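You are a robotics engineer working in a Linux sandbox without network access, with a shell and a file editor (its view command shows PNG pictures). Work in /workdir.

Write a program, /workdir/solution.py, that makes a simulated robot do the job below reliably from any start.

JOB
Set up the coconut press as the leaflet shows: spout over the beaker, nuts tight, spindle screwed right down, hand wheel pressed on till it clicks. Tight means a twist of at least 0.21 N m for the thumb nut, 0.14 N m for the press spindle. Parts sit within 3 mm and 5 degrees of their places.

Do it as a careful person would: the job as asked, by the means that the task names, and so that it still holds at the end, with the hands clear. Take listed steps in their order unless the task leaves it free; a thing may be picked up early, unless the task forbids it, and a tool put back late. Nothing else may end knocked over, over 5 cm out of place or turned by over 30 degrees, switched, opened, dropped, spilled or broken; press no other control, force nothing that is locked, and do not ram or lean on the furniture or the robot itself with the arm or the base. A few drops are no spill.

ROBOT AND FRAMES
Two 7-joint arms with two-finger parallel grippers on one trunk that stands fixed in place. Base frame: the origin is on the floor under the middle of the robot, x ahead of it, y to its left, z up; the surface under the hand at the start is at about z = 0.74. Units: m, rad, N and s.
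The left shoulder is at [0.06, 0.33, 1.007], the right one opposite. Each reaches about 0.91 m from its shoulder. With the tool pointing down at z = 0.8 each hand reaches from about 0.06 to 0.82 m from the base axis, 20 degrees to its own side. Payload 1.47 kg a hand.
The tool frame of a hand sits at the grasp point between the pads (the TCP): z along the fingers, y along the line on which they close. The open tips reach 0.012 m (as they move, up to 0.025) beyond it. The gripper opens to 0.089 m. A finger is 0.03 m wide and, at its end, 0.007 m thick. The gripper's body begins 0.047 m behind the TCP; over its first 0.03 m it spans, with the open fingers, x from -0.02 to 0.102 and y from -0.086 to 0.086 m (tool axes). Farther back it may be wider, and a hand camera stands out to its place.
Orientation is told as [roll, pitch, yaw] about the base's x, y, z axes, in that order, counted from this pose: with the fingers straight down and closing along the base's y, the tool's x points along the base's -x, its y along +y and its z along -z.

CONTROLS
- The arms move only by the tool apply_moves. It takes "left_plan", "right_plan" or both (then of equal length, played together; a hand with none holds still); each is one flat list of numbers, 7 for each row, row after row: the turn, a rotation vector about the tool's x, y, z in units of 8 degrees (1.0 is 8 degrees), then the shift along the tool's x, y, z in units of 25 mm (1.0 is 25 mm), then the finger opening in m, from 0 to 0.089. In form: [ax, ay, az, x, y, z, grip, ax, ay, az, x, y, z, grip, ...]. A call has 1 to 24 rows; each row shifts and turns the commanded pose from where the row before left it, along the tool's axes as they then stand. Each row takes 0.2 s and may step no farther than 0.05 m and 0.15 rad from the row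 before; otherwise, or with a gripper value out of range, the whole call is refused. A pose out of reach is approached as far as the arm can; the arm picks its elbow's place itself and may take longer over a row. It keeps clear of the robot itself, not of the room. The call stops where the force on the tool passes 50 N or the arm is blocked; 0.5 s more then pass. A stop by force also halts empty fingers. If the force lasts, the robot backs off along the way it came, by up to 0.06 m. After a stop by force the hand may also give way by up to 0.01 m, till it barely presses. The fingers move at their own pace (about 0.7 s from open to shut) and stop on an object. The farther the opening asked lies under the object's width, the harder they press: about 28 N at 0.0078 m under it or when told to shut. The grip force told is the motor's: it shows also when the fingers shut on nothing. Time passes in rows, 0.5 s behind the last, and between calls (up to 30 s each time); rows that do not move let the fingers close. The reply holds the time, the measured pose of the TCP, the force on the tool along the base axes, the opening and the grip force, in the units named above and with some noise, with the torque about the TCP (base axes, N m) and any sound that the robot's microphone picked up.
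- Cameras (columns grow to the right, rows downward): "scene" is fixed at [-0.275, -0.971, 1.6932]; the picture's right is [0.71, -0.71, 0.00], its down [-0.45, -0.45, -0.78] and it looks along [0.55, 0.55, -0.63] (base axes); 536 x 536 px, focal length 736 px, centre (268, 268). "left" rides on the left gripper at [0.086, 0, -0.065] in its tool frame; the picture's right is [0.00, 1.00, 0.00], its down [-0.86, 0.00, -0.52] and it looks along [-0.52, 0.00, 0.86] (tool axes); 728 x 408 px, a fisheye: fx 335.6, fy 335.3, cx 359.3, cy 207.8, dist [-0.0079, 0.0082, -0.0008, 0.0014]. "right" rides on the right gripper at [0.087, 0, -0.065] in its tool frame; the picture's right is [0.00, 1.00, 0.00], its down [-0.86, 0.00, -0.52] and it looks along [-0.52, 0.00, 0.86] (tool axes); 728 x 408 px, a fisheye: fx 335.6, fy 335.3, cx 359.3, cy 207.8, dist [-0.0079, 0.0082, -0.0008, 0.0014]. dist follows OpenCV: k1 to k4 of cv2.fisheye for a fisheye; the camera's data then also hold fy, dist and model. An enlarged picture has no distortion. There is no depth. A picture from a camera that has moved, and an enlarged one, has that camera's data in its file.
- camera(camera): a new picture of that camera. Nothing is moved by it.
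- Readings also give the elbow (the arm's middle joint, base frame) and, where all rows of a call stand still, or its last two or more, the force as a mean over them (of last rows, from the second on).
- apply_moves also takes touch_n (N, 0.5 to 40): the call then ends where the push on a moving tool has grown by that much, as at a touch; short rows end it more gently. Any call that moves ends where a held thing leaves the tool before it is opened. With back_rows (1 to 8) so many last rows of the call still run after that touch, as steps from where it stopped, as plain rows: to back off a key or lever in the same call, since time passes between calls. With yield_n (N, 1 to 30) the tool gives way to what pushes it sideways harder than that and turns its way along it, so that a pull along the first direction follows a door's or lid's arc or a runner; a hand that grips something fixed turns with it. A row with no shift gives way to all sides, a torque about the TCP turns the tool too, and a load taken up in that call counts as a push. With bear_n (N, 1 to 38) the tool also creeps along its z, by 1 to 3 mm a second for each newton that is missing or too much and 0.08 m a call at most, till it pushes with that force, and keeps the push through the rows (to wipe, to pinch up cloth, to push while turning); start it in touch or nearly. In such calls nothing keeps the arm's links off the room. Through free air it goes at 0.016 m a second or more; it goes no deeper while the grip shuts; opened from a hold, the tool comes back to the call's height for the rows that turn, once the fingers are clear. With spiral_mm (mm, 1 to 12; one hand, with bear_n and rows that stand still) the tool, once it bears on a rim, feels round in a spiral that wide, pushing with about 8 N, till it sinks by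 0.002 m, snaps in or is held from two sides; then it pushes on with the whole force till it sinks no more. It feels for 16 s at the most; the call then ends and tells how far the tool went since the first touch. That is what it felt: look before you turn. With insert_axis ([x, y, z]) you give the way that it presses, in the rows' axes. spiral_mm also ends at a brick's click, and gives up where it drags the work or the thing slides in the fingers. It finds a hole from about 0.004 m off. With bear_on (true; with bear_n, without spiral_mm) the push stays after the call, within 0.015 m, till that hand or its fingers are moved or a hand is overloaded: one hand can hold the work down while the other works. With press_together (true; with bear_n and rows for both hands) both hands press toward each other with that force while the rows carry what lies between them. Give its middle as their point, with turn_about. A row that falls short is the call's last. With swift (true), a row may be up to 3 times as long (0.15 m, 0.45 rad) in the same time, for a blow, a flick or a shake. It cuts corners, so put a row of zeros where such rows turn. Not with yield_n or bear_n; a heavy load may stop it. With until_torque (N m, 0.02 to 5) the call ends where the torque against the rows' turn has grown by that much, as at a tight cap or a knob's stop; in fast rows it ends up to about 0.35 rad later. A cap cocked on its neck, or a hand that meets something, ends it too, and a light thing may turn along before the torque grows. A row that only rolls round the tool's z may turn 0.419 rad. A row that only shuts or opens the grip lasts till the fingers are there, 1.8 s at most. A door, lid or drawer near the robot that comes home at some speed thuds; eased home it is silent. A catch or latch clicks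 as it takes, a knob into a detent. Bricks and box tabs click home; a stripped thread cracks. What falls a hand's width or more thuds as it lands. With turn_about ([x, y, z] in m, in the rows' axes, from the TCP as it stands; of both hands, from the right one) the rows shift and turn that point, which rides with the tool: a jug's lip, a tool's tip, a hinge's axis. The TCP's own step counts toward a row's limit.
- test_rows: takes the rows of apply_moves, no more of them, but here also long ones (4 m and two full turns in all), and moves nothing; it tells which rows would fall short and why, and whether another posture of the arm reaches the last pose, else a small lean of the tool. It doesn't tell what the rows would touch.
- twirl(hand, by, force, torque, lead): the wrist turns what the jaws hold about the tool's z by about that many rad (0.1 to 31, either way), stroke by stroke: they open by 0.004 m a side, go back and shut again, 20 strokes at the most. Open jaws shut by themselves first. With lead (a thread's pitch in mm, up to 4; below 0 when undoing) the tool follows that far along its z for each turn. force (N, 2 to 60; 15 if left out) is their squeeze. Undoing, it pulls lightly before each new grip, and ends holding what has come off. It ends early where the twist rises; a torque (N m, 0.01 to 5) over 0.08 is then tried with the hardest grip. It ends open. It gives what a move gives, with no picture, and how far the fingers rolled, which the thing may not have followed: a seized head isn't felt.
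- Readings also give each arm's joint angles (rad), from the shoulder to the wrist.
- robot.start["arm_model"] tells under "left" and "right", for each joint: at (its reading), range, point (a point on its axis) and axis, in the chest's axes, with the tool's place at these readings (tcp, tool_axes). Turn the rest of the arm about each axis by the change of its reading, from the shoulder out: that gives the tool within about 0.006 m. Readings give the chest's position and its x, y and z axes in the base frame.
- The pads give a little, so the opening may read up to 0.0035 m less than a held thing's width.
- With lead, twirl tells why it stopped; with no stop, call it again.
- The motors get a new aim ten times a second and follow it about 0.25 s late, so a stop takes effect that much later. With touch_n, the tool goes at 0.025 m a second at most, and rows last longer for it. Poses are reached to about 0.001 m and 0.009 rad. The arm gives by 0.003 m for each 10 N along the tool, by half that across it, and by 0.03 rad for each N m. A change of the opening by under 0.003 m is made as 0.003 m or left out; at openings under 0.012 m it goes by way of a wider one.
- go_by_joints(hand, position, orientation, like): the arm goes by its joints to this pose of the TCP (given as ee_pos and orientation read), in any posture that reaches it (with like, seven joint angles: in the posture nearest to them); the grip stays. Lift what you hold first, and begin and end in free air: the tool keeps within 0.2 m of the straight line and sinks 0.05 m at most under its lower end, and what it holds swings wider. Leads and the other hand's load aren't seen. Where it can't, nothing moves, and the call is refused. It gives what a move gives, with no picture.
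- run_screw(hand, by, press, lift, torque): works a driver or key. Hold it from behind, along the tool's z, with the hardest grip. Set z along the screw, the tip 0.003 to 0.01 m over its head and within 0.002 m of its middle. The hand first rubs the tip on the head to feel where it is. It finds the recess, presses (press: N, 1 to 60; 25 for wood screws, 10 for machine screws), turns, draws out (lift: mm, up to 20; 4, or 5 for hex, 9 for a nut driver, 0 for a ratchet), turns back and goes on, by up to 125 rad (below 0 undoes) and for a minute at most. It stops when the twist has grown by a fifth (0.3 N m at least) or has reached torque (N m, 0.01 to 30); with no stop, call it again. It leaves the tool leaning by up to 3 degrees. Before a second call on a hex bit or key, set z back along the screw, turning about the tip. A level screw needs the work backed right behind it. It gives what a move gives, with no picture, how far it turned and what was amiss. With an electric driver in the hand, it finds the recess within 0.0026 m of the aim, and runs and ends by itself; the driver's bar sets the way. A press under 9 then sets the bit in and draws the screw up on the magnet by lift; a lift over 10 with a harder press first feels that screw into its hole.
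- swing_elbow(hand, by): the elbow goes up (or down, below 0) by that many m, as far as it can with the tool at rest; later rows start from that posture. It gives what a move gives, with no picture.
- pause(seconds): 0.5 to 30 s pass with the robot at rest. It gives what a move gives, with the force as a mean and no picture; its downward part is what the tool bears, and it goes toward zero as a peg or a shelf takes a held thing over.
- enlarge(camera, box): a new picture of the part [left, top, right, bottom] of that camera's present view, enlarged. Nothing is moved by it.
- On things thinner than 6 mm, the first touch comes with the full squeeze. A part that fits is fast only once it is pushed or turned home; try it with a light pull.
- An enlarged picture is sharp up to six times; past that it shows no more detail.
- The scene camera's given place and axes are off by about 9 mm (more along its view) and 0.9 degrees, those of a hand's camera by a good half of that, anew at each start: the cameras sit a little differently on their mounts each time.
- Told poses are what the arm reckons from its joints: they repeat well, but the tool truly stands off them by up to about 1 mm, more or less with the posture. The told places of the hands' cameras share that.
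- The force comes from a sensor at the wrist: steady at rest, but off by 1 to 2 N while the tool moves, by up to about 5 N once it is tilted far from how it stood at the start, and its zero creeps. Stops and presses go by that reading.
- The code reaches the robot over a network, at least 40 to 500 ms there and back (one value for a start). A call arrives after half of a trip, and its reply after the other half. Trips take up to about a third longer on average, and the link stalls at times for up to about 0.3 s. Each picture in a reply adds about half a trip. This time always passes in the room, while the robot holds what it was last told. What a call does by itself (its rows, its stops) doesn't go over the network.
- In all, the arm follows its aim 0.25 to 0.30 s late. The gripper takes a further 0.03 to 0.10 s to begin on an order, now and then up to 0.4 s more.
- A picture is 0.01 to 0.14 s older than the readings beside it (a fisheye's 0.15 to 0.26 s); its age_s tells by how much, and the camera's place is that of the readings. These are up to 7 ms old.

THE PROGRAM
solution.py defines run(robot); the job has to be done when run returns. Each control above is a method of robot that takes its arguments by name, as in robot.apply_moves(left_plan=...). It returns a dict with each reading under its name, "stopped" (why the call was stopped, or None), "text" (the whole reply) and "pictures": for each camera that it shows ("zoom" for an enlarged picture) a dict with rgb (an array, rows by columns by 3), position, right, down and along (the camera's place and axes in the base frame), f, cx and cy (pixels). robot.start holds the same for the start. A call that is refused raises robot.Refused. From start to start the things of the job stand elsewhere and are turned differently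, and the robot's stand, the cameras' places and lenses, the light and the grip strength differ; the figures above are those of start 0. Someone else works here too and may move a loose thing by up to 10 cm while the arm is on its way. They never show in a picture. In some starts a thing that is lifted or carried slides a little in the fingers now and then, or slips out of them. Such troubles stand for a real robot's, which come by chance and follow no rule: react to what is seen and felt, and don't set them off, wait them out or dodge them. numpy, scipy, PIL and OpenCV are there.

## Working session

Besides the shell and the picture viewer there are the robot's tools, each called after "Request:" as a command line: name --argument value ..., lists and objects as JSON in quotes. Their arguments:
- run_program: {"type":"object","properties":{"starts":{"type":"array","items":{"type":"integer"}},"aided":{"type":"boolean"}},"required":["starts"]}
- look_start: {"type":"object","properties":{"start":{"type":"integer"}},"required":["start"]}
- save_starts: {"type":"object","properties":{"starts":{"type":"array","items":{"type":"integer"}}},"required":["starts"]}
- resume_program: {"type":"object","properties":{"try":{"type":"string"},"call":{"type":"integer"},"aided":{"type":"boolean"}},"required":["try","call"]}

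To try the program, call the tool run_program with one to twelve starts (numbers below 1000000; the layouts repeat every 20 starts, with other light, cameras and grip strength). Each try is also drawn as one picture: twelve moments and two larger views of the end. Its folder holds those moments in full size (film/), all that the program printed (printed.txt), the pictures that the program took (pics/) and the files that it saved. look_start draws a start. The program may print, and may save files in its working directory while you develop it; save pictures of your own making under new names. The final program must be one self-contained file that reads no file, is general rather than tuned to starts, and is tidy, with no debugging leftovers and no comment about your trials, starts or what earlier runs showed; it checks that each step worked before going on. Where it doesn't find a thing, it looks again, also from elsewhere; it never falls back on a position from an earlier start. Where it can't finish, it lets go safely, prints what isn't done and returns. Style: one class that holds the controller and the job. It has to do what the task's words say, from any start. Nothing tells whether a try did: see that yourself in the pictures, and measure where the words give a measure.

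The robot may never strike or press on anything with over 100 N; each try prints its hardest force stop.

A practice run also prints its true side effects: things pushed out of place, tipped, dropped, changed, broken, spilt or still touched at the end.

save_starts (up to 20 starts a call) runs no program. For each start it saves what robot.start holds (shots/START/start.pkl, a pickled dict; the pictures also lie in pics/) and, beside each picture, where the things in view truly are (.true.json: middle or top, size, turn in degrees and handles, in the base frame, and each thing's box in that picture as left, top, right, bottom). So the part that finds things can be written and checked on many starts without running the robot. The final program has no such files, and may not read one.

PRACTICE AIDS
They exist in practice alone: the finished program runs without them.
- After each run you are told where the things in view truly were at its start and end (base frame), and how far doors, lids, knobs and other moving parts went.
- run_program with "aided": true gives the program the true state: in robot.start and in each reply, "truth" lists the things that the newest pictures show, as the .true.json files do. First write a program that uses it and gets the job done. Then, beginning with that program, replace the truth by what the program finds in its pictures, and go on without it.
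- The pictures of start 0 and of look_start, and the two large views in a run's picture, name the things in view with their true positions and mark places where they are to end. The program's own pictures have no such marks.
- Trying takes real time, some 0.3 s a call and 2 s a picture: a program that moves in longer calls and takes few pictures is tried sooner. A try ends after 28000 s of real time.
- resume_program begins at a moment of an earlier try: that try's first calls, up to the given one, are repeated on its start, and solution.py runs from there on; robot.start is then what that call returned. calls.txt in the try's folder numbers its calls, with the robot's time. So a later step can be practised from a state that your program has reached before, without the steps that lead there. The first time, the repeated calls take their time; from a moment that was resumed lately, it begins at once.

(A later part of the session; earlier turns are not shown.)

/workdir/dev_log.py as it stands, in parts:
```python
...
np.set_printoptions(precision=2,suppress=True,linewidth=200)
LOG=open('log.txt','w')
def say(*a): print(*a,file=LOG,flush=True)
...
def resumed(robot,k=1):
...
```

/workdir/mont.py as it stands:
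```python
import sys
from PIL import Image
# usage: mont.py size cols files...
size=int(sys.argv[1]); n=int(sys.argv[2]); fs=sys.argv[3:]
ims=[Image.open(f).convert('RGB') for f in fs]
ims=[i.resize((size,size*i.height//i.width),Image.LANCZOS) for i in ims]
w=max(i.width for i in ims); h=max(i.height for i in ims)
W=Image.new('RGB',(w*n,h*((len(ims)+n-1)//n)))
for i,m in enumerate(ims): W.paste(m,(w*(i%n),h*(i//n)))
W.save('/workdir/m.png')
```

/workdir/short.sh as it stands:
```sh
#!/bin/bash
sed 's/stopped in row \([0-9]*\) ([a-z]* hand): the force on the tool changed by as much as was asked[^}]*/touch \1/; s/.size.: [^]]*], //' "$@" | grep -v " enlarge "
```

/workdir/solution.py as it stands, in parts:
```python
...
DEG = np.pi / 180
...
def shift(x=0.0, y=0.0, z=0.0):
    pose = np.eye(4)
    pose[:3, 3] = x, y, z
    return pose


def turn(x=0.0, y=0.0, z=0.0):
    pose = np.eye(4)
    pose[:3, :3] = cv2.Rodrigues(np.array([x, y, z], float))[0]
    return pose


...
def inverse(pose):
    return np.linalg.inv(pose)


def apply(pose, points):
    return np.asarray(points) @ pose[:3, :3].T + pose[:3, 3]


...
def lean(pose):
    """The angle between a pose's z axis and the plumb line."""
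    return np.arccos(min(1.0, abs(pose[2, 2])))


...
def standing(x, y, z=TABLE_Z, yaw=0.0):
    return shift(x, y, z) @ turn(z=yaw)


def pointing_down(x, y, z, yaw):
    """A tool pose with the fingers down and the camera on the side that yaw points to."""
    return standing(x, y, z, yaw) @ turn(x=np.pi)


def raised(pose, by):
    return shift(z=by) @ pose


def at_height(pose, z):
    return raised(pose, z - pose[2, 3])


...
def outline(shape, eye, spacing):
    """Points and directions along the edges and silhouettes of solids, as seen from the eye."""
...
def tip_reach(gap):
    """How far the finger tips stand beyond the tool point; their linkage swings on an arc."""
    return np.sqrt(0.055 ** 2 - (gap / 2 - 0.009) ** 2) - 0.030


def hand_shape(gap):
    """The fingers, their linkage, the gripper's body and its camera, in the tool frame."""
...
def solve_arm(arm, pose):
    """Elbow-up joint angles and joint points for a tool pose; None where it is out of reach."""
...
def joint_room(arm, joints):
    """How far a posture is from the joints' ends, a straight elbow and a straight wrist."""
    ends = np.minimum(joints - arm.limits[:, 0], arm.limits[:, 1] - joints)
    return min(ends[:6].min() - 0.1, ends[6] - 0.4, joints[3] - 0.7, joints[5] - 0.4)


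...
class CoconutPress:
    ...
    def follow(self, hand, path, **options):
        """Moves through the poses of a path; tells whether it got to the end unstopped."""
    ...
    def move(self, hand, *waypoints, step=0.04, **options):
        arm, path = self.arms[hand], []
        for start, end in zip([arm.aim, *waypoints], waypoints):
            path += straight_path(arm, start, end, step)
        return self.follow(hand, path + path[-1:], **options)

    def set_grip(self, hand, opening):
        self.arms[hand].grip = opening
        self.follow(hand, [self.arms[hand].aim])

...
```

```bash
cd /workdir && ./short.sh runs/017*/log.txt | cut -c1-320; tail -3 runs/017*/calls.txt
```

```text
left [ 360.4  520.4 1070.6]
right [536.  -45.2 953.8]
#2 t332 apply r  p [536.1 -45.6 213.7] o [0.003, -0.018, 0.915] F [-0.5, -0.1, 0.1] M [0.01, -0.07, 0.03] g 39.6 0.1 
#3 t338 apply r  p [535.8 -45.9 209.5] o [0.002, -0.003, -2.293] F [-0.7, 0.2, 0.5] M [-0.01, -0.11, 0.02] g 39.6 0.1 
#4 t342 apply r  p [536.  -46.2 206.9] o [-0.003, 0.002, -0.639] F [-0.3, 0.0, 0.0] M [0.01, -0.05, 0.02] g 39.6 0.1 
#5 t343 apply r  p [536.3 -45.8 206.9] o [-0.002, 0.002, -0.639] F [1.1, 2.0, 0.0] M [0.02, -0.09, 0.0] g 29.6 25.4 
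     [0.497, 0.033, 0.838] -84.0 0 [0.74, 0.936]
     [0.536, -0.045, 0.926] -150.0 0 [0.918, 0.934]
#7 t345 apply r {'until_torque': 0.06} p [535.9 -46.1 206.8] o [-0.002, 0.0, -1.17] F [0.7, 0.8, 0.1] M [0.16, -0.14, -0.05] g 29.6 25.6 {'stopped': 'stopped in row 7 (right hand): the torque grew by the amount asked; the commanded pose is now the measured one', 'stopped in row 7 (right hand)': 'the torque grew by the 
     [0.497, 0.033, 0.838] -84.0 0 [0.74, 0.936]
     [0.536, -0.045, 0.926] 179.0 0 [0.918, 0.934]
#9 t347 apply r  p [535.8 -46.1 206.8] o [-0.001, 0.002, -1.265] F [-0.6, -0.3, 0.1] M [0.03, -0.1, 0.16] g 29.6 25.5 
#10 t348 apply r  p [535.8 -46.1 206.8] o [-0.001, 0.002, -1.367] F [-0.3, 0.0, 0.0] M [0.05, -0.12, 0.05] g 29.2 24.4 
#11 t349 apply r  p [535.6 -46.1 206.8] o [-0.003, 0.002, -1.465] F [0.5, 0.7, 0.1] M [0.02, -0.03, 0.21] g 29.2 24.0 
     [0.497, 0.033, 0.838] -84.0 0 [0.74, 0.936]
     [0.536, -0.045, 0.926] 170.0 0 [0.918, 0.934]
#13 t350 apply r  p [535.6 -46.  206.7] o [-0.003, 0.004, -1.557] F [0.4, 1.1, 0.0] M [0.04, -0.04, 0.28] g 28.9 24.2 
#14 t352 apply r  p [535.5 -45.8 206.7] o [-0.003, 0.004, -1.657] F [-0.8, 0.2, 0.4] M [0.02, -0.13, 0.43] g 29.2 25.0 
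#15 t353 apply r  p [535.5 -45.8 206.7] o [-0.003, 0.004, -1.76] F [0.3, 0.3, 0.2] M [0.06, 0.05, 0.28] g 29.6 26.0 
     [0.497, 0.033, 0.838] -84.0 0 [0.74, 0.936]
     [0.536, -0.045, 0.926] 163.0 0 [0.918, 0.934]
#17 t354 apply r  p [535.4 -45.9 206.4] o [-0.003, 0.003, -1.86] F [-2.0, 1.1, 0.3] M [0.01, -0.15, 0.25] g 30.0 26.4 
#18 t356 apply r  p [535.4 -45.7 206.4] o [-0.003, 0.002, -1.962] F [-2.3, 1.3, -0.3] M [0.03, -0.06, 0.18] g 30.0 25.8 
#19 t357 apply r  p [535.4 -45.9 206.4] o [-0.005, 0.0, -2.063] F [-2.1, 2.0, -0.3] M [0.02, -0.12, 0.06] g 29.2 25.1 
     [0.497, 0.033, 0.838] -84.0 0 [0.74, 0.936]
     [0.536, -0.045, 0.926] 162.0 0 [0.918, 0.934]
#21 t358 apply r  p [535.4 -45.6 206.4] o [-0.004, -0.004, -2.157] F [-1.9, 1.9, 0.4] M [-0.06, -0.18, 0.35] g 29.2 24.4 
#22 t359 apply r  p [535.1 -45.9 206.4] o [-0.004, -0.005, -2.258] F [-3.8, 0.1, 0.3] M [0.01, -0.08, 0.36] g 29.6 25.3 
#23 t360 apply r  p [535.4 -45.6 206.3] o [-0.005, -0.003, -2.361] F [-1.9, 3.0, 0.0] M [0.0, -0.13, 0.28] g 30.0 26.2 
     [0.497, 0.033, 0.838] -84.0 0 [0.74, 0.936]
     [0.536, -0.045, 0.926] 162.0 0 [0.918, 0.934]
#25 t362 apply r  p [535.3 -45.6 206.2] o [-0.002, -0.007, -2.463] F [-3.9, 0.9, -0.1] M [0.06, -0.05, 0.22] g 30.0 26.4 
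#26 t363 apply r  p [535.3 -45.6 206.2] o [-0.003, 0.0, -2.56] F [-3.8, 1.9, -0.2] M [0.05, -0.04, 0.12] g 29.6 24.7 
[0.24, -0.3489, 1.243]
right joints allow a turn about the tool's z of: [2.967, -3.665]
chest position: [-0.0003, 0.0001, 1.0071]
chest axes: [[1.0, 0.0, 0.0001], [0.0, 1.0, 0.0], [-0.0001, 0.0, 1.0]]
#27 t364 apply r  p [535.9 -46.3 206.4] o [-0.003, 0.0, -2.564] F [-0.7, -0.1, 0.0] M [0.04, -0.12, 0.01] g 40.0 0.0 
     [0.497, 0.033, 0.838] -84.0 0 [0.74, 0.936]
     [0.536, -0.045, 0.926] 162.0 0 [0.918, 0.934]
204 362.9 s apply_moves
205 364.0 s apply_moves
206 364.2 s enlarge
```

```bash
cd /workdir && cat > dev_x2.py <<'EOF'
def run(robot):
    robot,j,pic=resumed(robot); h='right'; arm=j.arms[h]
    def roll(by,step,pitch=0,**o):
        n=int(np.ceil(abs(by)/step))
        return j.follow(h,[arm.aim@turn(z=a)@shift(z=a*pitch/2/np.pi) for a in np.linspace(0,by,n+1)[1:]],**o)
    def tr():
        for t in robot.enlarge(camera=h,box=[300,200,428,328])['truth']:
            if ('thumb' in t['name']) and t['centre'][2]>.8: say('    ',t['centre'],t['yaw'],t['tilt'],t['foot_top_z'])
    j.set_grip(h,.04); j.move(h,pointing_down(.5364,-.045,.74+.207,2.5)); 
    say([robot.pause(seconds=.5)['right_moment'][2] for _ in range(8)])
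    j.set_grip(h,0); tr()
    roll(.4,.1); tr()
    for k in range(10):
        roll(.08,.04); say([robot.pause(seconds=.5)['right_moment'][2] for _ in range(8)]); tr()
    j.state=robot.twirl(hand=h,by=1.5,force=40,torque=0.25); tr()
    j.state=robot.twirl(hand=h,by=1.5,force=40,torque=0.6); tr()
EOF
cat src/*.py dev_log.py dev_x2.py > solution.py
```

```text
(no output)
```

Request:
resume_program --try "016_start1" --call 178 --aided true

```text
start 1: the program ran to its end; ended at 488 s after 120 calls; force stops 0; side effects: none; picture: runs/018_start1/film.png
truly, at the start (base frame, m): coconut press base middle [0.497, 0.034, 0.838], turned -84.0 degrees; milk beaker middle [0.295, 0.129, 0.76], turned 32.0 degrees; spout pan middle [0.477, 0.237, 0.753], turned -70.0 degrees; press basket middle [0.525, 0.417, 0.771], turned -145.0 degrees; grated coconut cake middle [0.326, 0.392, 0.768], turned -93.0 degrees; pressing plate middle [0.302, -0.145, 0.759], turned 150.0 degrees; cross bar middle [0.548, -0.291, 0.75], turned 60.0 degrees; thumb nut middle [0.332, -0.252, 0.748], turned -173.0 degrees; thumb nut middle [0.307, -0.437, 0.748], turned 38.0 degrees; press spindle middle [0.33, -0.021, 0.752], turned -116.0 degrees; hand wheel middle [0.394, -0.33, 0.756], turned -144.0 degrees; spindle holder middle [0.425, -0.21, 0.755], turned -90.0 degrees; leaflet middle [0.736, -0.035, 0.873], turned -91.0 degrees
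truly, at the end (base frame, m): coconut press base middle [0.497, 0.033, 0.838], turned -84.0 degrees; milk beaker middle [0.435, 0.027, 0.775], turned 38.0 degrees; spout pan middle [0.514, 0.035, 0.819], turned -83.0 degrees; press basket middle [0.529, 0.037, 0.841], turned -160.0 degrees; pressing plate middle [0.529, 0.038, 0.877], turned 157.0 degrees; cross bar middle [0.529, 0.037, 0.912], turned 96.0 degrees; thumb nut middle [0.536, -0.045, 0.926], turned 160.0 degrees; thumb nut middle [0.307, -0.437, 0.748], turned 38.0 degrees; press spindle middle [0.33, -0.021, 0.752], turned -116.0 degrees; hand wheel middle [0.394, -0.33, 0.756], turned -144.0 degrees; leaflet middle [0.736, -0.035, 0.873], turned -91.0 degrees; spindle holder middle [0.425, -0.21, 0.755], turned -90.0 degrees; coconut dish middle [0.326, 0.392, 0.745], turned -93.0 degrees
```

```bash
cd /workdir && ./short.sh runs/018*/log.txt | cut -c1-320; tail -3 runs/018*/calls.txt
```

```text
left [ 360.4  520.4 1070.7]
right [536.  -45.2 953.8]
#2 t332 apply r  p [536.1 -45.6 213.7] o [0.003, -0.018, 0.915] F [-0.4, 0.0, -0.1] M [0.01, -0.05, 0.02] g 39.6 0.1 
#3 t338 apply r  p [535.8 -45.9 209.5] o [0.002, -0.003, -2.293] F [-0.7, 0.2, 0.5] M [-0.01, -0.11, 0.02] g 39.6 0.1 
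#4 t342 apply r  p [536.  -46.2 206.9] o [-0.003, 0.002, -0.639] F [-0.3, 0.0, 0.0] M [0.01, -0.05, 0.02] g 39.6 0.1 
[0.02, 0.02, 0.02, 0.02, 0.02, 0.01, 0.01, 0.01]
#13 t352 apply r  p [536.3 -45.8 207. ] o [-0.002, 0.002, -0.64] F [1.1, 1.9, 0.2] M [0.04, -0.11, 0.01] g 29.6 27.6 
     [0.536, -0.045, 0.926] -150.0 0 [0.918, 0.934]
#15 t354 apply r  p [536.  -46.  206.9] o [-0.002, -0.003, -1.04] F [-0.9, -0.2, 0.4] M [0.04, -0.07, 0.02] g 29.6 28.0 
     [0.536, -0.045, 0.926] -173.0 0 [0.918, 0.934]
#17 t356 apply r  p [535.9 -46.  206.9] o [-0.001, -0.004, -1.115] F [-0.5, 0.1, -0.1] M [-0.09, -0.05, 0.04] g 29.6 27.3 
[0.03, 0.03, 0.01, 0.02, 0.0, -0.02, -0.03, 0.03]
     [0.536, -0.045, 0.926] -177.0 0 [0.918, 0.934]
#27 t366 apply r  p [535.9 -46.  206.8] o [-0.003, -0.004, -1.195] F [0.3, 0.6, 0.1] M [-0.07, 0.03, 0.07] g 29.6 27.8 
[-0.04, -0.01, 0.02, -0.04, -0.05, -0.05, 0.01, -0.02]
     [0.536, -0.045, 0.926] 179.0 0 [0.918, 0.934]
#37 t377 apply r  p [535.8 -46.  206.7] o [-0.004, -0.001, -1.271] F [-0.3, -0.1, -0.1] M [0.1, -0.15, 0.12] g 29.6 27.9 
[0.08, -0.01, -0.04, -0.06, -0.08, -0.11, -0.09, -0.04]
     [0.536, -0.045, 0.926] 175.0 0 [0.918, 0.934]
#47 t388 apply r  p [535.7 -46.  206.7] o [-0.004, -0.002, -1.356] F [-1.0, -0.8, 0.5] M [-0.06, -0.02, 0.12] g 29.2 28.2 
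[-0.09, -0.09, 0.0, -0.06, -0.07, 0.03, -0.05, -0.03]
     [0.536, -0.045, 0.926] 176.0 0 [0.918, 0.934]
#57 t399 apply r  p [535.7 -46.  206.6] o [-0.004, -0.001, -1.435] F [0.1, 0.8, 0.0] M [0.18, -0.21, 0.14] g 29.2 27.8 
[0.03, -0.08, -0.05, -0.03, 0.04, 0.09, -0.04, -0.09]
     [0.536, -0.045, 0.926] 172.0 0 [0.918, 0.934]
#67 t411 apply r  p [535.6 -46.  206.5] o [-0.003, -0.002, -1.51] F [-1.6, -1.5, 0.0] M [0.04, -0.09, 0.24] g 28.9 27.3 
[-0.05, 0.02, 0.14, -0.03, 0.0, 0.14, -0.12, 0.09]
     [0.536, -0.045, 0.926] 168.0 0 [0.918, 0.934]
#77 t422 apply r  p [535.6 -46.  206.8] o [-0.002, -0.002, -1.588] F [-1.2, -1.1, -0.2] M [0.06, -0.09, 0.41] g 29.2 28.1 
[0.08, 0.11, 0.26, 0.22, 0.09, -0.02, 0.01, 0.26]
     [0.536, -0.045, 0.926] 165.0 0 [0.918, 0.934]
#87 t433 apply r  p [535.5 -45.9 207.1] o [-0.002, -0.002, -1.665] F [-0.6, 0.4, 0.1] M [0.03, -0.26, 0.44] g 29.2 27.9 
[0.41, 0.02, 0.31, 0.02, 0.19, 0.25, 0.01, 0.22]
     [0.536, -0.045, 0.926] 162.0 0 [0.918, 0.934]
#97 t444 apply r  p [535.7 -45.7 207. ] o [-0.002, 0.0, -1.744] F [0.2, 0.0, 0.0] M [0.07, -0.06, 0.33] g 29.6 27.8 
[0.14, 0.14, 0.09, 0.2, 0.26, 0.25, 0.12, 0.14]
     [0.536, -0.045, 0.926] 161.0 0 [0.918, 0.934]
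#107 t455 apply r  p [535.7 -45.6 207.3] o [-0.002, 0.0, -1.831] F [-1.1, -1.1, 2.1] M [0.06, 0.08, 0.21] g 30.0 28.4 
[0.23, 0.14, 0.01, 0.03, 0.01, -0.03, -0.03, 0.1]
     [0.536, -0.045, 0.926] 161.0 0 [0.918, 0.934]
#117 t478 twirl r {'by': 1.5, 'force': 40, 'torque': 0.25} p [535.5 -45.6 206.8] o [-0.004, -0.007, -2.207] F [-0.4, -0.3, 0.1] M [0.06, -0.06, 0.01] g 45.5 0.1 {'stopped': 'the twist at the wrist rose to the torque asked for', 'fingers rolled': 0.349, 'strokes': 2}
     [0.536, -0.045, 0.926] 161.0 0 [0.918, 0.934]
#119 t487 twirl r {'by': 1.5, 'force': 40, 'torque': 0.6} p [536.  -45.6 206.8] o [0.007, -0.004, 2.574] F [-0.3, -0.4, 0.1] M [0.08, -0.07, 0.01] g 44.4 0.0 {'fingers rolled': 1.501, 'strokes': 2}
     [0.536, -0.045, 0.926] 160.0 0 [0.918, 0.934]
296 478.4 s enlarge
297 487.2 s twirl
298 487.4 s enlarge
```

```bash
cd /workdir && sed -i 's/say(f"#{s.n} t{r\[.time_s.\]:.0f} /say(f"#{s.n} t{r["time_s"]:.0f}\/{time.time()-T0:.0f} /; s/^LOG=open/T0=time.time(); LOG=open/' dev_log.py && cat > dev_x2.py <<'EOF'
def spindle_pose(x,y,z,yaw,tilt):
    return standing(x,y,z,(yaw-180)*DEG)@turn(y=tilt*DEG)@shift(z=-.0365)
def side_grasp(theta,flip):
    # spindle frame: x points down when lying
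    return shift(z=.051)@turn(y=-theta)@shift(x=-.0,z=tip_reach(.027)-.0085)@pointing_down(0,0,0,np.pi if flip else 0)
def run(robot):
    robot,j,pic=resumed(robot); h='right'; arm=j.arms[h]
    B=standing(.497,.0335,yaw=-84*DEG)@shift(y=.0313)
    S=spindle_pose(.33,-.021,.752,-116,81)
    G=side_grasp(55*DEG,True)@shift(x=.008)
    P=S@G
    pts=apply(P,outline(hand_shape(.027),np.ones(3),.003)[0]); say('lowest',pts[:,2].min()*1000-740,'room',joint_room(arm,solve_arm(arm,P)[0]),P)
    opts=[]
    for a in range(0,360,15):
        Q=B@standing(0,0,.175,a*DEG)@G; s=solve_arm(arm,Q)
        if s: opts.append((joint_room(arm,s[0]),a,Q)); say(a,round(opts[-1][0],2),s[0])
    _,a,Q=max(opts,key=lambda o:o[0]-(1 if abs(np.cos(o[1]*DEG))>.72 else 0))
    arm.grip=.045
    j.move(h,at_height(arm.aim,1.03),at_height(P,1.03),raised(P,.04)); pic(h,'press spindle')
    j.move(h,P,step=.005,touch_n=5); j.set_grip(h,0); pic(h,'press spindle')
    j.move(h,raised(P,.06),step=.02); pic(h,'press spindle')
    j.move(h,at_height(P,1.03),at_height(Q,1.05)); j.move(h,raised(Q,.02),step=.02); pic(h,'press spindle'); say('goal',Q[:3,3]*1000-[0,0,740],j.state['right_joint angles'],B[:3,3]*1000)
EOF
cat src/*.py dev_log.py dev_x2.py > solution.py; python3 - <<'EOF'
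import os
os.chdir('/tmp')
exec(open('/workdir/solution.py').read())
S=spindle_pose(.33,-.021,.752,-116,81)
for dx in(-.008,0,.008):
  G=side_grasp(55*DEG,True)@shift(x=dx); P=S@G
  print(apply(P,outline(hand_shape(.027),np.ones(3),.001)[0])[:,2].min()*1000-740, P[:3,0],lean(P)/DEG, apply(inverse(G),[[0,0,.0435],[0,0,.0585]])*1000)
EOF
```

```text
-3.453986026608277 [-0.39 -0.81  0.44] 25.999999999999996 [[14.14 -0.   20.62]
 [ 1.86 -0.   12.01]]
0.0529831477042535 [-0.39 -0.81  0.44] 25.999999999999996 [[ 6.14 -0.   20.62]
 [-6.14 -0.   12.01]]
3.5599523220170113 [-0.39 -0.81  0.44] 25.999999999999996 [[ -1.86  -0.    20.62]
 [-14.14  -0.    12.01]]
```

```bash
cd /workdir && sed -i 's/@shift(x=.008)/@shift(x=.005)/' dev_x2.py && cat src/*.py dev_log.py dev_x2.py > solution.py
```

```text
(no output)
```

Request:
resume_program --try "017_start1" --call 205 --aided true

```text
start 1: the program ran to its end; ended at 398 s after 17 calls; force stops 0; side effects: press spindle is still touched; picture: runs/019_start1/film.png
truly, at the start (base frame, m): coconut press base middle [0.497, 0.034, 0.838], turned -84.0 degrees; milk beaker middle [0.295, 0.129, 0.76], turned 32.0 degrees; spout pan middle [0.477, 0.237, 0.753], turned -70.0 degrees; press basket middle [0.525, 0.417, 0.771], turned -145.0 degrees; grated coconut cake middle [0.326, 0.392, 0.768], turned -93.0 degrees; pressing plate middle [0.302, -0.145, 0.759], turned 150.0 degrees; cross bar middle [0.548, -0.291, 0.75], turned 60.0 degrees; thumb nut middle [0.332, -0.252, 0.748], turned -173.0 degrees; thumb nut middle [0.307, -0.437, 0.748], turned 38.0 degrees; press spindle middle [0.33, -0.021, 0.752], turned -116.0 degrees; hand wheel middle [0.394, -0.33, 0.756], turned -144.0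 degrees; spindle holder middle [0.425, -0.21, 0.755], turned -90.0 degrees; leaflet middle [0.736, -0.035, 0.873], turned -91.0 degrees
truly, at the end (base frame, m): coconut press base middle [0.497, 0.033, 0.838], turned -84.0 degrees; milk beaker middle [0.435, 0.027, 0.775], turned 38.0 degrees; spout pan middle [0.514, 0.035, 0.819], turned -83.0 degrees; press basket middle [0.529, 0.037, 0.841], turned -160.0 degrees; pressing plate middle [0.529, 0.038, 0.877], turned 157.0 degrees; cross bar middle [0.529, 0.037, 0.912], turned 96.0 degrees; thumb nut middle [0.536, -0.045, 0.926], turned 162.0 degrees; thumb nut middle [0.307, -0.437, 0.748], turned 38.0 degrees; press spindle middle [0.529, 0.037, 0.971], turned 141.0 degrees; hand wheel middle [0.394, -0.33, 0.756], turned -144.0 degrees; leaflet middle [0.736, -0.035, 0.873], turned -91.0 degrees; coconut dish middle [0.326, 0.392, 0.745], turned -93.0 degrees; spindle holder middle [0.425, -0.21, 0.755], turned -90.0 degrees
```

```bash
cd /workdir; ./short.sh runs/019*/log.txt | cut -c1-220; tail -3 runs/019*/calls.txt; python3 mont.py 370 4 $(ls runs/019_start1/pics/*zoom*.png | tail -4)
```

```text
left [ 360.3  520.3 1070.7]
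right [536.1 -46.2 946.4]
lowest 2.2448388816496845 room -0.3407198892723816 [[-0.39 -0.9  -0.19  0.34]
 [-0.81  0.44 -0.39 -0.01]
 [ 0.44  0.   -0.9   0.77]
 [ 0.    0.    0.    1.  ]]
15 0.03 [ 1.    1.    0.    0.73 -0.8   1.97 -1.04]
30 0.57 [ 1.02  0.68  0.    1.27 -0.86  1.64 -1.03]
45 0.91 [ 1.02  0.47  0.    1.61 -0.98  1.38 -1.08]
60 0.71 [ 0.98  0.3   0.    1.87 -1.12  1.11 -1.13]
75 0.44 [ 0.91  0.17  0.    2.07 -1.29  0.84 -1.18]
90 0.14 [ 0.79  0.08  0.    2.19 -1.51  0.54 -1.21]
105 -0.17 [ 0.64  0.06  0.    2.2  -1.83  0.23 -1.15]
120 -0.78 [ 0.73  0.1   0.    2.46  0.22 -0.38 -3.29]
135 -0.25 [0.72 0.07 0.   2.18 1.96 0.15 1.08]
150 0.06 [0.58 0.07 0.   2.2  1.58 0.46 1.21]
165 0.36 [0.45 0.14 0.   2.11 1.35 0.76 1.19]
180 0.64 [0.36 0.26 0.   1.93 1.16 1.04 1.14]
195 0.9 [0.32 0.42 0.   1.69 1.01 1.3  1.09]
210 0.68 [0.31 0.62 0.   1.38 0.89 1.57 1.04]
225 0.23 [0.32 0.88 0.   0.93 0.81 1.87 1.02]
#2 t371/125 apply r  p [362.6 -10.1 290.5] o [0.131, 0.382, 1.456] F [-0.9, 0.5, 0.2] M [-0.03, -0.17, 0.08] g 44.8 0.1 
#3 t374/128 apply r  p [337.5  -5.3  70.6] o [-0.002, 0.452, 1.119] F [-0.8, 0.8, 0.2] M [-0.08, -0.14, 0.07] g 44.8 0.1 
   truth {'name': 'press spindle', 'centre': [0.33, -0.021, 0.752], 'yaw': -116.0, 'tilt': 81, 'foot_top_z': [0.733, 0.772]}
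#6 t378/134 apply r {'touch_n': 5} p [336.8  -5.1  31.5] o [-0.002, 0.451, 1.119] F [-0.8, 0.7, 0.2] M [-0.06, -0.14, 0.07] g 44.8 0.1 
#7 t379/136 apply r  p [337.2  -5.9  31.5] o [-0.002, 0.45, 1.11] F [-0.7, 0.5, 0.1] M [-0.06, -0.11, 0.06] g 26.6 27.4 
   truth {'name': 'press spindle', 'centre': [0.33, -0.021, 0.752], 'yaw': -119.0, 'tilt': 81, 'foot_top_z': [0.733, 0.772]}
#10 t382/143 apply r  p [337.4  -5.9  90.9] o [-0.002, 0.448, 1.112] F [-0.8, 0.7, -1.0] M [-0.04, -0.15, 0.07] g 26.6 27.9 
   truth {'name': 'press spindle', 'centre': [0.33, -0.022, 0.812], 'yaw': -119.0, 'tilt': 81, 'foot_top_z': [0.792, 0.831]}
#13 t389/161 apply r  p [418.1  18.9 299.3] o [0.504, 0.224, -3.094] F [-0.9, 0.5, -0.8] M [0.01, -0.11, 0.04] g 26.6 27.3 
#14 t395/176 apply r  p [516.4  46.9 309.8] o [0.009, -0.962, -0.686] F [-1.0, 1.2, -0.8] M [-0.02, -0.06, -0.04] g 26.6 28.0 
#15 t396/180 apply r  p [516.1  47.1 250.5] o [-0.005, -0.956, -0.676] F [-0.9, 1.4, -0.6] M [-0.03, -0.03, -0.08] g 26.6 27.7 
   truth {'name': 'press spindle', 'centre': [0.529, 0.037, 0.971], 'yaw': 141.0, 'tilt': 1, 'foot_top_z': [0.934, 1.007]}
goal [515.51  46.99 231.26] [0.658, 0.499, 0.471, 1.571, -1.141, 1.541, -1.051] [528.13  36.77 740.  ]
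220 396.1 s apply_moves
221 397.3 s pause
222 397.5 s enlarge
```

View /workdir/m.png

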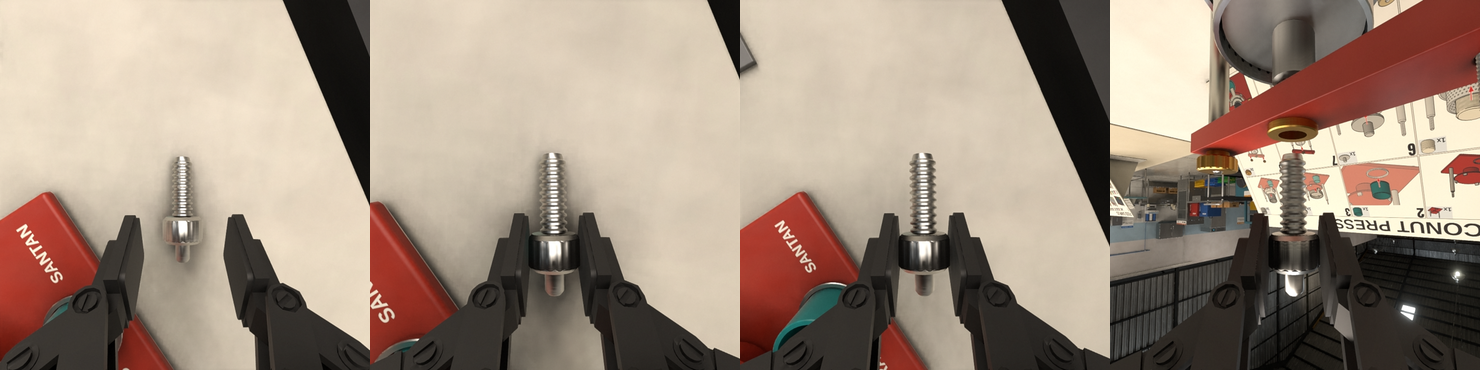

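```bash
cd /workdir && cat > dev_x2.py <<'EOF'
def run(robot):
    robot,j,pic=resumed(robot); h='right'; arm=j.arms[h]; arm.grip=0
    B=standing(.497,.0335,yaw=-84*DEG)@shift(y=.0313)
    def roll(by,step,pitch=0,**o):
        n=int(np.ceil(abs(by)/step))
        return j.follow(h,[arm.aim@turn(z=a)@shift(z=a*pitch/2/np.pi) for a in np.linspace(0,by,n+1)[1:]],**o)
    def tr():
        r=robot.enlarge(camera=h,box=[160,0,568,408])['truth']
        say('    ',[(t['name'][-7:],t['centre'],t['yaw'],t['tilt']) for t in r if any(n in t['name'] for n in('press spindle','plate','cake'))])
        return [t['centre'] for t in r if t['name']=='press spindle'][0]
    tr()
    j.move(h,raised(arm.aim,-.04),step=.003,touch_n=4); tr()
    j.set_grip(h,.045); tr()
    j.move(h,arm.aim@shift(z=-.045),step=.01); c=tr()
    Q=pointing_down(B[0,3]+.0005,B[1,3],c[2]-.0365+.044+tip_reach(.027),2.6)
    j.move(h,raised(arm.aim,.05),raised(Q,.04),step=.02); tr()
    j.move(h,Q,step=.005,touch_n=4)
    for k in range(14):
        j.set_grip(h,0)
        ok=roll(4.4,.2,.004,until_torque=.12); tr()
        if not ok: break
        j.set_grip(h,.038); roll(-4.4,.4); 
EOF
cat src/*.py dev_log.py dev_x2.py > solution.py
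```

```text
(no output)
```

Request:
resume_program --try "019_start1" --call 221 --aided true

```text
start 1: the program ran to its end; ended at 415 s after 14 calls; force stops 1, the hardest at 72 N; side effects: none; picture: runs/020_start1/film.png
truly, at the start (base frame, m): coconut press base middle [0.497, 0.034, 0.838], turned -84.0 degrees; milk beaker middle [0.295, 0.129, 0.76], turned 32.0 degrees; spout pan middle [0.477, 0.237, 0.753], turned -70.0 degrees; press basket middle [0.525, 0.417, 0.771], turned -145.0 degrees; grated coconut cake middle [0.326, 0.392, 0.768], turned -93.0 degrees; pressing plate middle [0.302, -0.145, 0.759], turned 150.0 degrees; cross bar middle [0.548, -0.291, 0.75], turned 60.0 degrees; thumb nut middle [0.332, -0.252, 0.748], turned -173.0 degrees; thumb nut middle [0.307, -0.437, 0.748], turned 38.0 degrees; press spindle middle [0.33, -0.021, 0.752], turned -116.0 degrees; hand wheel middle [0.394, -0.33, 0.756], turned -144.0 degrees; spindle holder middle [0.425, -0.21, 0.755], turned -90.0 degrees; leaflet middle [0.736, -0.035, 0.873], turned -91.0 degrees
truly, at the end (base frame, m): coconut press base middle [0.497, 0.033, 0.838], turned -84.0 degrees; milk beaker middle [0.435, 0.027, 0.775], turned 38.0 degrees; spout pan middle [0.514, 0.035, 0.819], turned -83.0 degrees; press basket middle [0.529, 0.037, 0.841], turned -160.0 degrees; pressing plate middle [0.529, 0.038, 0.877], turned 157.0 degrees; cross bar middle [0.529, 0.037, 0.912], turned 96.0 degrees; thumb nut middle [0.536, -0.045, 0.926], turned 163.0 degrees; thumb nut middle [0.307, -0.437, 0.748], turned 38.0 degrees; press spindle middle [0.385, -0.081, 0.752], turned 160.0 degrees; hand wheel middle [0.394, -0.33, 0.756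], turned -144.0 degrees; leaflet middle [0.736, -0.035, 0.873], turned -91.0 degrees; spindle holder middle [0.425, -0.21, 0.755], turned -90.0 degrees; coconut dish middle [0.326, 0.392, 0.745], turned -93.0 degrees
```

```bash
cd /workdir; ./short.sh runs/020*/log.txt | awk 'NR<16 || /until|\[\(/' | cut -c1-220; tail -3 runs/020*/calls.txt; python3 mont.py 250 6 $(ls runs/020_start1/pics/*zoom*.png | head -6)
```

```text
left [ 360.3  520.3 1070.8]
right [516.1  46.2 992.6]
     [('g plate', [0.529, 0.038, 0.877], 157.0, 0), ('spindle', [0.385, -0.081, 0.752], 160.0, 81)]
#3 t403/65 apply r {'touch_n': 4} p [516.1  46.3 213.3] o [0.012, -0.962, -0.698] F [-0.8, 1.1, 0.5] M [-0.03, -0.08, -0.05] g 0.0 21.1 
     [('g plate', [0.529, 0.038, 0.877], 157.0, 0), ('spindle', [0.385, -0.081, 0.752], 160.0, 81)]
#5 t404/69 apply r  p [516.2  46.3 213.6] o [0.012, -0.962, -0.698] F [-0.8, 1.3, 0.5] M [-0.04, -0.06, -0.07] g 44.4 0.1 
     [('g plate', [0.529, 0.038, 0.877], 157.0, 0), ('spindle', [0.385, -0.081, 0.752], 160.0, 81)]
#7 t406/74 apply r  p [487.3  69.8 239.4] o [0.014, -0.962, -0.698] F [-0.8, 1.2, 0.4] M [-0.04, -0.06, -0.06] g 44.4 0.0 
     [('g plate', [0.529, 0.038, 0.877], 157.0, 0), ('spindle', [0.385, -0.081, 0.752], 160.0, 81)]
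#9 t410/81 apply r  p [514.1  59.6 199.8] o [0.012, -0.363, -0.602] F [-4.6, 1.8, 3.5] M [0.0, 0.02, -0.07] g 47.4 1.1 {'stopped': 'stopped in row 12 (right hand): the force on the tool passed its limit at 72 N (the read
     [('g plate', [0.529, 0.038, 0.877], 157.0, 0), ('spindle', [0.385, -0.081, 0.752], 160.0, 81)]
#11 t411/88 apply r {'touch_n': 4} p [515.2  58.9 202.9] o [0.022, -0.356, -0.602] F [-1.6, 0.2, 2.8] M [0.06, -0.08, 0.03] g 45.5 0.7 {'stopped': "touch 2}
#12 t413/96 apply r  p [515.4  59.6 205.5] o [0.016, -0.349, -0.6] F [-2.9, -0.1, 6.8] M [0.0, -0.03, 0.03] g 0.0 22.5 {'stops so far': '1, the hardest at 72 N'}
#13 t414/102 apply r {'until_torque': 0.12} p [515.3  58.3 205.9] o [0.091, -0.334, -0.829] F [-1.6, -0.2, 2.6] M [-0.04, -0.1, 0.0] g 0.0 22.1 {'stopped': 'stopped in row 3 (right hand): the held thing left the tool; th
     [('g plate', [0.529, 0.038, 0.877], 157.0, 0), ('spindle', [0.385, -0.081, 0.752], 160.0, 81)]
233 413.0 s apply_moves
234 414.2 s apply_moves
235 414.4 s enlarge
```

View /workdir/m.png

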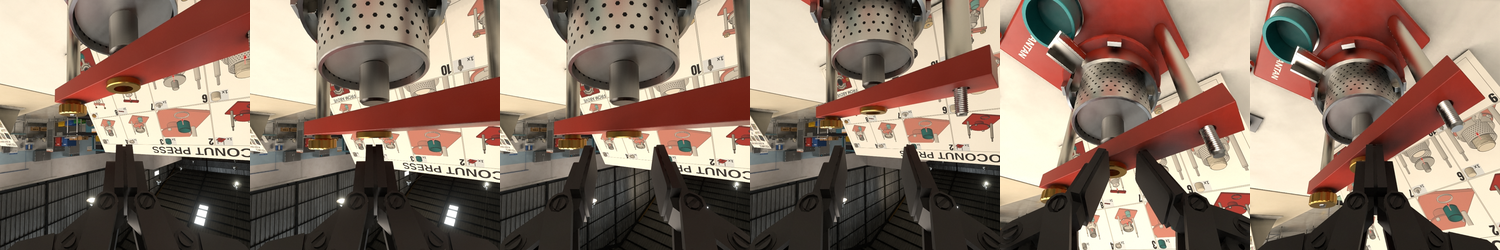

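```bash
cd /workdir && ls runs/020_start1/film runs/020_start1/pics | tail -40; sed -n 205,222p runs/020_start1/calls.txt | tr '\n' ';'; echo; sed -n 205,222p runs/019_start1/calls.txt| tr '\n' ';'; cat runs/020_start1/printed.txt | head
```

```text
runs/020_start1/film:
00_363s.png
01_363s.png
02_383s.png
03_383s.png
04_383s.png
05_383s.png
06_404s.png
07_404s.png
08_404s.png
09_404s.png
10_415s.png
11_415s.png

runs/020_start1/pics:
269_zoom.json
269_zoom.png
271_zoom.json
271_zoom.png
274_zoom.json
274_zoom.png
276_zoom.json
276_zoom.png
278_zoom.json
278_zoom.png
282_zoom.json
282_zoom.png
205 364.0 s apply_moves;206 365.2 s pause;207 371.1 s apply_moves;208 373.8 s apply_moves;209 375.0 s pause;210 375.2 s enlarge;211 377.9 s apply_moves;212 379.0 s apply_moves;213 380.2 s pause;214 380.4 s enlarge;215 382.0 s apply_moves;216 383.2 s pause;217 383.3 s enlarge;218 389.1 s apply_moves;219 394.7 s apply_moves;220 396.2 s apply_moves;221 397.4 s pause;222 398.6 s pause;
205 364.0 s apply_moves;206 365.2 s pause;207 371.1 s apply_moves;208 373.8 s apply_moves;209 375.0 s pause;210 375.2 s enlarge;211 377.9 s apply_moves;212 379.0 s apply_moves;213 380.2 s pause;214 380.4 s enlarge;215 382.0 s apply_moves;216 383.2 s pause;217 383.4 s enlarge;218 389.1 s apply_moves;219 394.6 s apply_moves;220 396.1 s apply_moves;221 397.3 s pause;222 397.5 s enlarge;
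```

```bash
cd /workdir && python3 mont.py 700 2 runs/020_start1/film/02_383s.png runs/020_start1/film/06_404s.png
```

```text
(no output)
```

View /workdir/m.png

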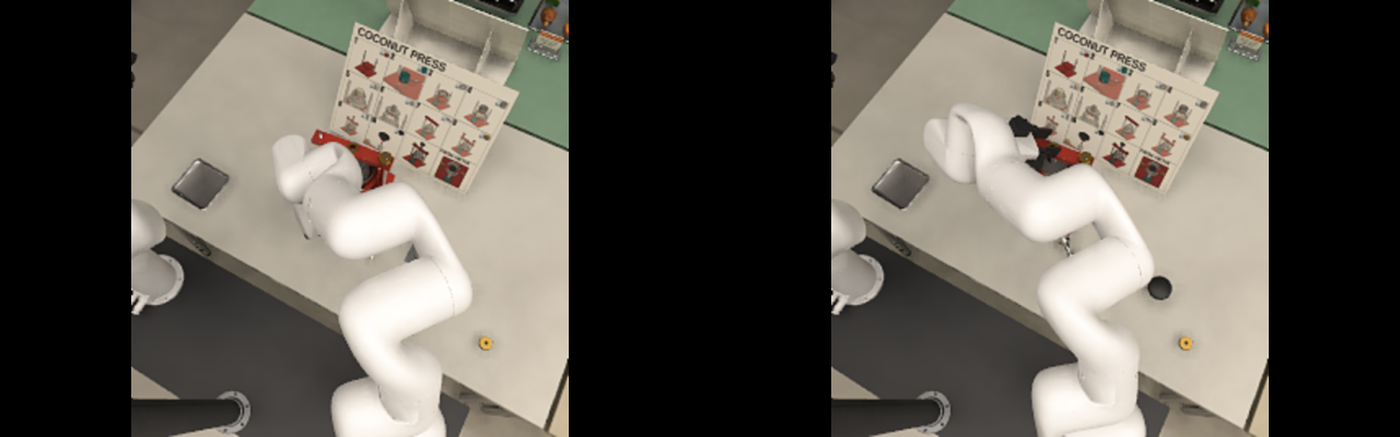

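```bash
cd /workdir && cat > dev_x2.py <<'EOF'
def spindle_pose(x,y,z,yaw,tilt):
    return standing(x,y,z,(yaw-180)*DEG)@turn(y=tilt*DEG)@shift(z=-.0365)
def side_grasp(theta,flip):
    return shift(z=.051)@turn(y=-theta)@shift(x=-.0,z=tip_reach(.027)-.0085)@pointing_down(0,0,0,np.pi if flip else 0)
def run(robot):
    robot,j,pic=resumed(robot); h='right'; arm=j.arms[h]
    B=standing(.497,.0335,yaw=-84*DEG)@shift(y=.0313)
    def roll(by,step,pitch=0,**o):
        n=int(np.ceil(abs(by)/step))
        return j.follow(h,[arm.aim@turn(z=a)@shift(z=a*pitch/2/np.pi) for a in np.linspace(0,by,n+1)[1:]],**o)
    def tr():
        r=robot.enlarge(camera=h,box=[160,0,568,408])['truth']
        say('    ',[(t['name'][-7:],t['centre'],t['yaw'],t['tilt']) for t in r if any(n in t['name'] for n in('press spindle','plate','cake'))])
        return [t['centre'] for t in r if t['name']=='press spindle'][0]
    S=spindle_pose(.33,-.021,.752,-116,81)
    G=side_grasp(55*DEG,True)@shift(x=.005)
    P=S@G; Q=B@standing(0,0,.175,45*DEG)@G
    arm.grip=.045
    j.move(h,at_height(arm.aim,1.03),at_height(P,1.03),raised(P,.04)); c=tr()
    assert abs(c[0]-.33)<.002
    j.move(h,P,step=.005,touch_n=5); j.set_grip(h,0)
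    j.move(h,raised(P,.06),step=.02)
    j.move(h,at_height(P,1.03),at_height(Q,1.05)); j.move(h,raised(Q,.02),step=.02)
    assert tr()[2]>.9
    j.move(h,raised(arm.aim,-.04),step=.003,touch_n=4); c=tr()
    if c[2]>.958: j.follow(h,[arm.aim]*3,bear_n=4,spiral_mm=3,insert_axis=(-arm.aim[2,:3]).tolist()); tr()
    j.set_grip(h,.045); tr()
    j.move(h,arm.aim@shift(z=-.045),step=.01); c=tr()
    assert c[2]>.9
    Q=pointing_down(B[0,3]+.0005,B[1,3],c[2]-.0365+.045+tip_reach(.027),2.6)
    j.move(h,raised(arm.aim,.05),raised(Q,.04),step=.02); tr()
    j.move(h,Q,step=.005,touch_n=4)
    for k in range(16):
        j.set_grip(h,0)
        ok=roll(4.4,.2,.004 if k>0 else .002,until_torque=.12); c=tr()
        if not ok: break
        j.set_grip(h,.038); roll(-4.4,.4); j.move(h,at_height(Q,c[2]-.0365+.045+tip_reach(.027)))
EOF
cat src/*.py dev_log.py dev_x2.py > solution.py
```

```text
(no output)
```

Request:
resume_program --try "017_start1" --call 205 --aided true

```text
start 1: the program ran to its end; ended at 502 s after 65 calls; force stops 0; side effects: press spindle is still touched; picture: runs/021_start1/film.png
truly, at the start (base frame, m): coconut press base middle [0.497, 0.034, 0.838], turned -84.0 degrees; milk beaker middle [0.295, 0.129, 0.76], turned 32.0 degrees; spout pan middle [0.477, 0.237, 0.753], turned -70.0 degrees; press basket middle [0.525, 0.417, 0.771], turned -145.0 degrees; grated coconut cake middle [0.326, 0.392, 0.768], turned -93.0 degrees; pressing plate middle [0.302, -0.145, 0.759], turned 150.0 degrees; cross bar middle [0.548, -0.291, 0.75], turned 60.0 degrees; thumb nut middle [0.332, -0.252, 0.748], turned -173.0 degrees; thumb nut middle [0.307, -0.437, 0.748], turned 38.0 degrees; press spindle middle [0.33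, -0.021, 0.752], turned -116.0 degrees; hand wheel middle [0.394, -0.33, 0.756], turned -144.0 degrees; spindle holder middle [0.425, -0.21, 0.755], turned -90.0 degrees; leaflet middle [0.736, -0.035, 0.873], turned -91.0 degrees
truly, at the end (base frame, m): coconut press base middle [0.497, 0.033, 0.838], turned -84.0 degrees; milk beaker middle [0.435, 0.027, 0.775], turned 38.0 degrees; spout pan middle [0.514, 0.035, 0.819], turned -83.0 degrees; press basket middle [0.529, 0.037, 0.841], turned -160.0 degrees; pressing plate middle [0.529, 0.038, 0.877], turned 157.0 degrees; cross bar middle [0.529, 0.037, 0.912], turned 96.0 degrees; thumb nut middle [0.536, -0.045, 0.926], turned 162.0 degrees; thumb nut middle [0.307, -0.437, 0.748], turned 38.0 degrees; press spindle middle [0.529, 0.037, 0.933], turned 155.0 degrees; hand wheel middle [0.394, -0.33, 0.756], turned -144.0 degrees; leaflet middle [0.736, -0.035, 0.873], turned -91.0 degrees; spindle holder middle [0.425, -0.21, 0.755], turned -90.0 degrees; coconut dish middle [0.326, 0.392, 0.745], turned -93.0 degrees
```

```bash
cd /workdir; ./short.sh runs/021*/log.txt | awk '(NR>10 && NR<24) || /until|\[\(/' | cut -c1-250; tail -3 runs/021*/calls.txt; python3 mont.py 250 6 $(ls runs/021_start1/pics/*zoom*.png | sed -n '2,6p;$p')
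```

```text
     [('g plate', [0.529, 0.038, 0.877], 157.0, 0), ('spindle', [0.33, -0.021, 0.752], -116.0, 81)]
#10 t392/37 apply r  p [516.3  46.7 251.5] o [0.009, -0.96, -0.686] F [-0.9, 1.1, -0.9] M [-0.02, -0.05, -0.06] g 26.6 28.0 
     [('g plate', [0.529, 0.038, 0.877], 157.0, 0), ('spindle', [0.529, 0.036, 0.971], 140.0, 0)]
#12 t395/44 apply r {'touch_n': 4} p [515.9  46.7 233.4] o [0.009, -0.962, -0.688] F [-1.0, 1.1, 0.5] M [-0.02, -0.06, -0.07] g 26.6 28.0 {'stopped': "touch 8}
     [('g plate', [0.529, 0.038, 0.877], 157.0, 0), ('spindle', [0.529, 0.037, 0.953], 140.0, 0)]
#14 t396/48 apply r  p [515.9  46.7 233.4] o [0.009, -0.962, -0.688] F [-0.8, 1.4, 0.6] M [-0.04, -0.05, -0.08] g 44.8 0.0 
     [('g plate', [0.529, 0.038, 0.877], 157.0, 0), ('spindle', [0.529, 0.037, 0.953], 140.0, 0)]
#16 t398/52 apply r  p [487.2  69.8 259.1] o [0.009, -0.962, -0.688] F [-0.7, 1.1, 0.4] M [-0.03, -0.06, -0.06] g 44.8 0.1 
     [('g plate', [0.529, 0.038, 0.877], 157.0, 0), ('spindle', [0.529, 0.037, 0.953], 140.0, 0)]
#18 t402/56 apply r  p [529.1  37.5 287.1] o [-0.003, 0.005, -0.539] F [-0.6, -0.1, 0.0] M [0.03, -0.11, 0.0] g 44.8 0.0 
     [('g plate', [0.529, 0.038, 0.877], 157.0, 0), ('spindle', [0.529, 0.037, 0.953], 140.0, 0)]
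#20 t405/60 apply r {'touch_n': 4} p [528.7  36.9 245.6] o [-0.005, 0.003, -0.539] F [-0.5, -0.2, 0.1] M [0.05, -0.08, 0.01] g 44.8 0.1 
#21 t407/64 apply r  p [528.4  36.7 245.9] o [-0.005, 0.003, -0.539] F [-2.0, -2.3, 0.4] M [0.02, -0.08, 0.0] g 26.3 27.9 
#22 t413/80 apply r {'until_torque': 0.12} p [528.6  36.7 243.2] o [0.002, 0.0, 1.342] F [-3.9, -3.1, 0.1] M [0.06, -0.14, 0.03] g 26.3 27.8 
     [('g plate', [0.529, 0.038, 0.877], 157.0, 0), ('spindle', [0.529, 0.037, 0.95], -112.0, 0)]
#28 t427/110 apply r {'until_torque': 0.12} p [528.5  36.8 239.8] o [0.0, -0.003, 1.342] F [-0.4, -0.3, -0.1] M [0.12, -0.16, -0.02] g 26.3 27.7 
     [('g plate', [0.529, 0.038, 0.877], 157.0, 0), ('spindle', [0.529, 0.037, 0.947], -4.0, 0)]
#34 t440/140 apply r {'until_torque': 0.12} p [528.4  36.5 237.6] o [0.003, -0.001, 1.335] F [-0.3, 0.5, 0.1] M [0.06, -0.17, -0.02] g 26.6 28.3 
     [('g plate', [0.529, 0.038, 0.877], 157.0, 0), ('spindle', [0.529, 0.037, 0.945], 104.0, 0)]
#40 t454/170 apply r {'until_torque': 0.12} p [528.6  36.5 236.6] o [0.0, -0.004, 1.337] F [-0.7, -0.1, 0.0] M [0.06, -0.09, 0.02] g 25.9 28.1 
     [('g plate', [0.529, 0.038, 0.877], 157.0, 0), ('spindle', [0.529, 0.037, 0.942], -148.0, 0)]
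#46 t467/195 apply r {'until_torque': 0.12} p [528.7  36.6 232.8] o [0.0, -0.002, 1.342] F [-0.4, 0.0, 0.0] M [0.09, -0.12, -0.02] g 26.6 27.7 
     [('g plate', [0.529, 0.038, 0.877], 157.0, 0), ('spindle', [0.529, 0.037, 0.939], -40.0, 0)]
#52 t480/224 apply r {'until_torque': 0.12} p [528.6  36.6 230.9] o [0.002, 0.0, 1.337] F [-0.4, 0.0, 0.1] M [0.04, -0.18, 0.0] g 26.3 28.4 
     [('g plate', [0.529, 0.038, 0.877], 157.0, 0), ('spindle', [0.529, 0.037, 0.936], 67.0, 0)]
#58 t492/253 apply r {'until_torque': 0.12} p [528.4  36.4 226.9] o [0.0, -0.004, 1.342] F [-0.1, 0.1, 0.4] M [0.09, -0.09, -0.02] g 26.6 28.4 
     [('g plate', [0.529, 0.038, 0.877], 157.0, 0), ('spindle', [0.529, 0.037, 0.933], 175.0, 0)]
#64 t501/268 apply r {'until_torque': 0.12} p [528.6  36.3 226.5] o [0.002, -0.002, -0.901] F [-0.1, -0.3, 0.3] M [0.07, -0.01, -0.15] g 26.6 28.1 {'stopped': 'stopped in row 4 (right hand): the torque grew by the amount asked; the commanded pose is 
     [('g plate', [0.529, 0.038, 0.877], 157.0, 0), ('spindle', [0.529, 0.037, 0.933], 155.0, 0)]
268 499.8 s apply_moves
269 501.2 s apply_moves
270 501.4 s enlarge
```

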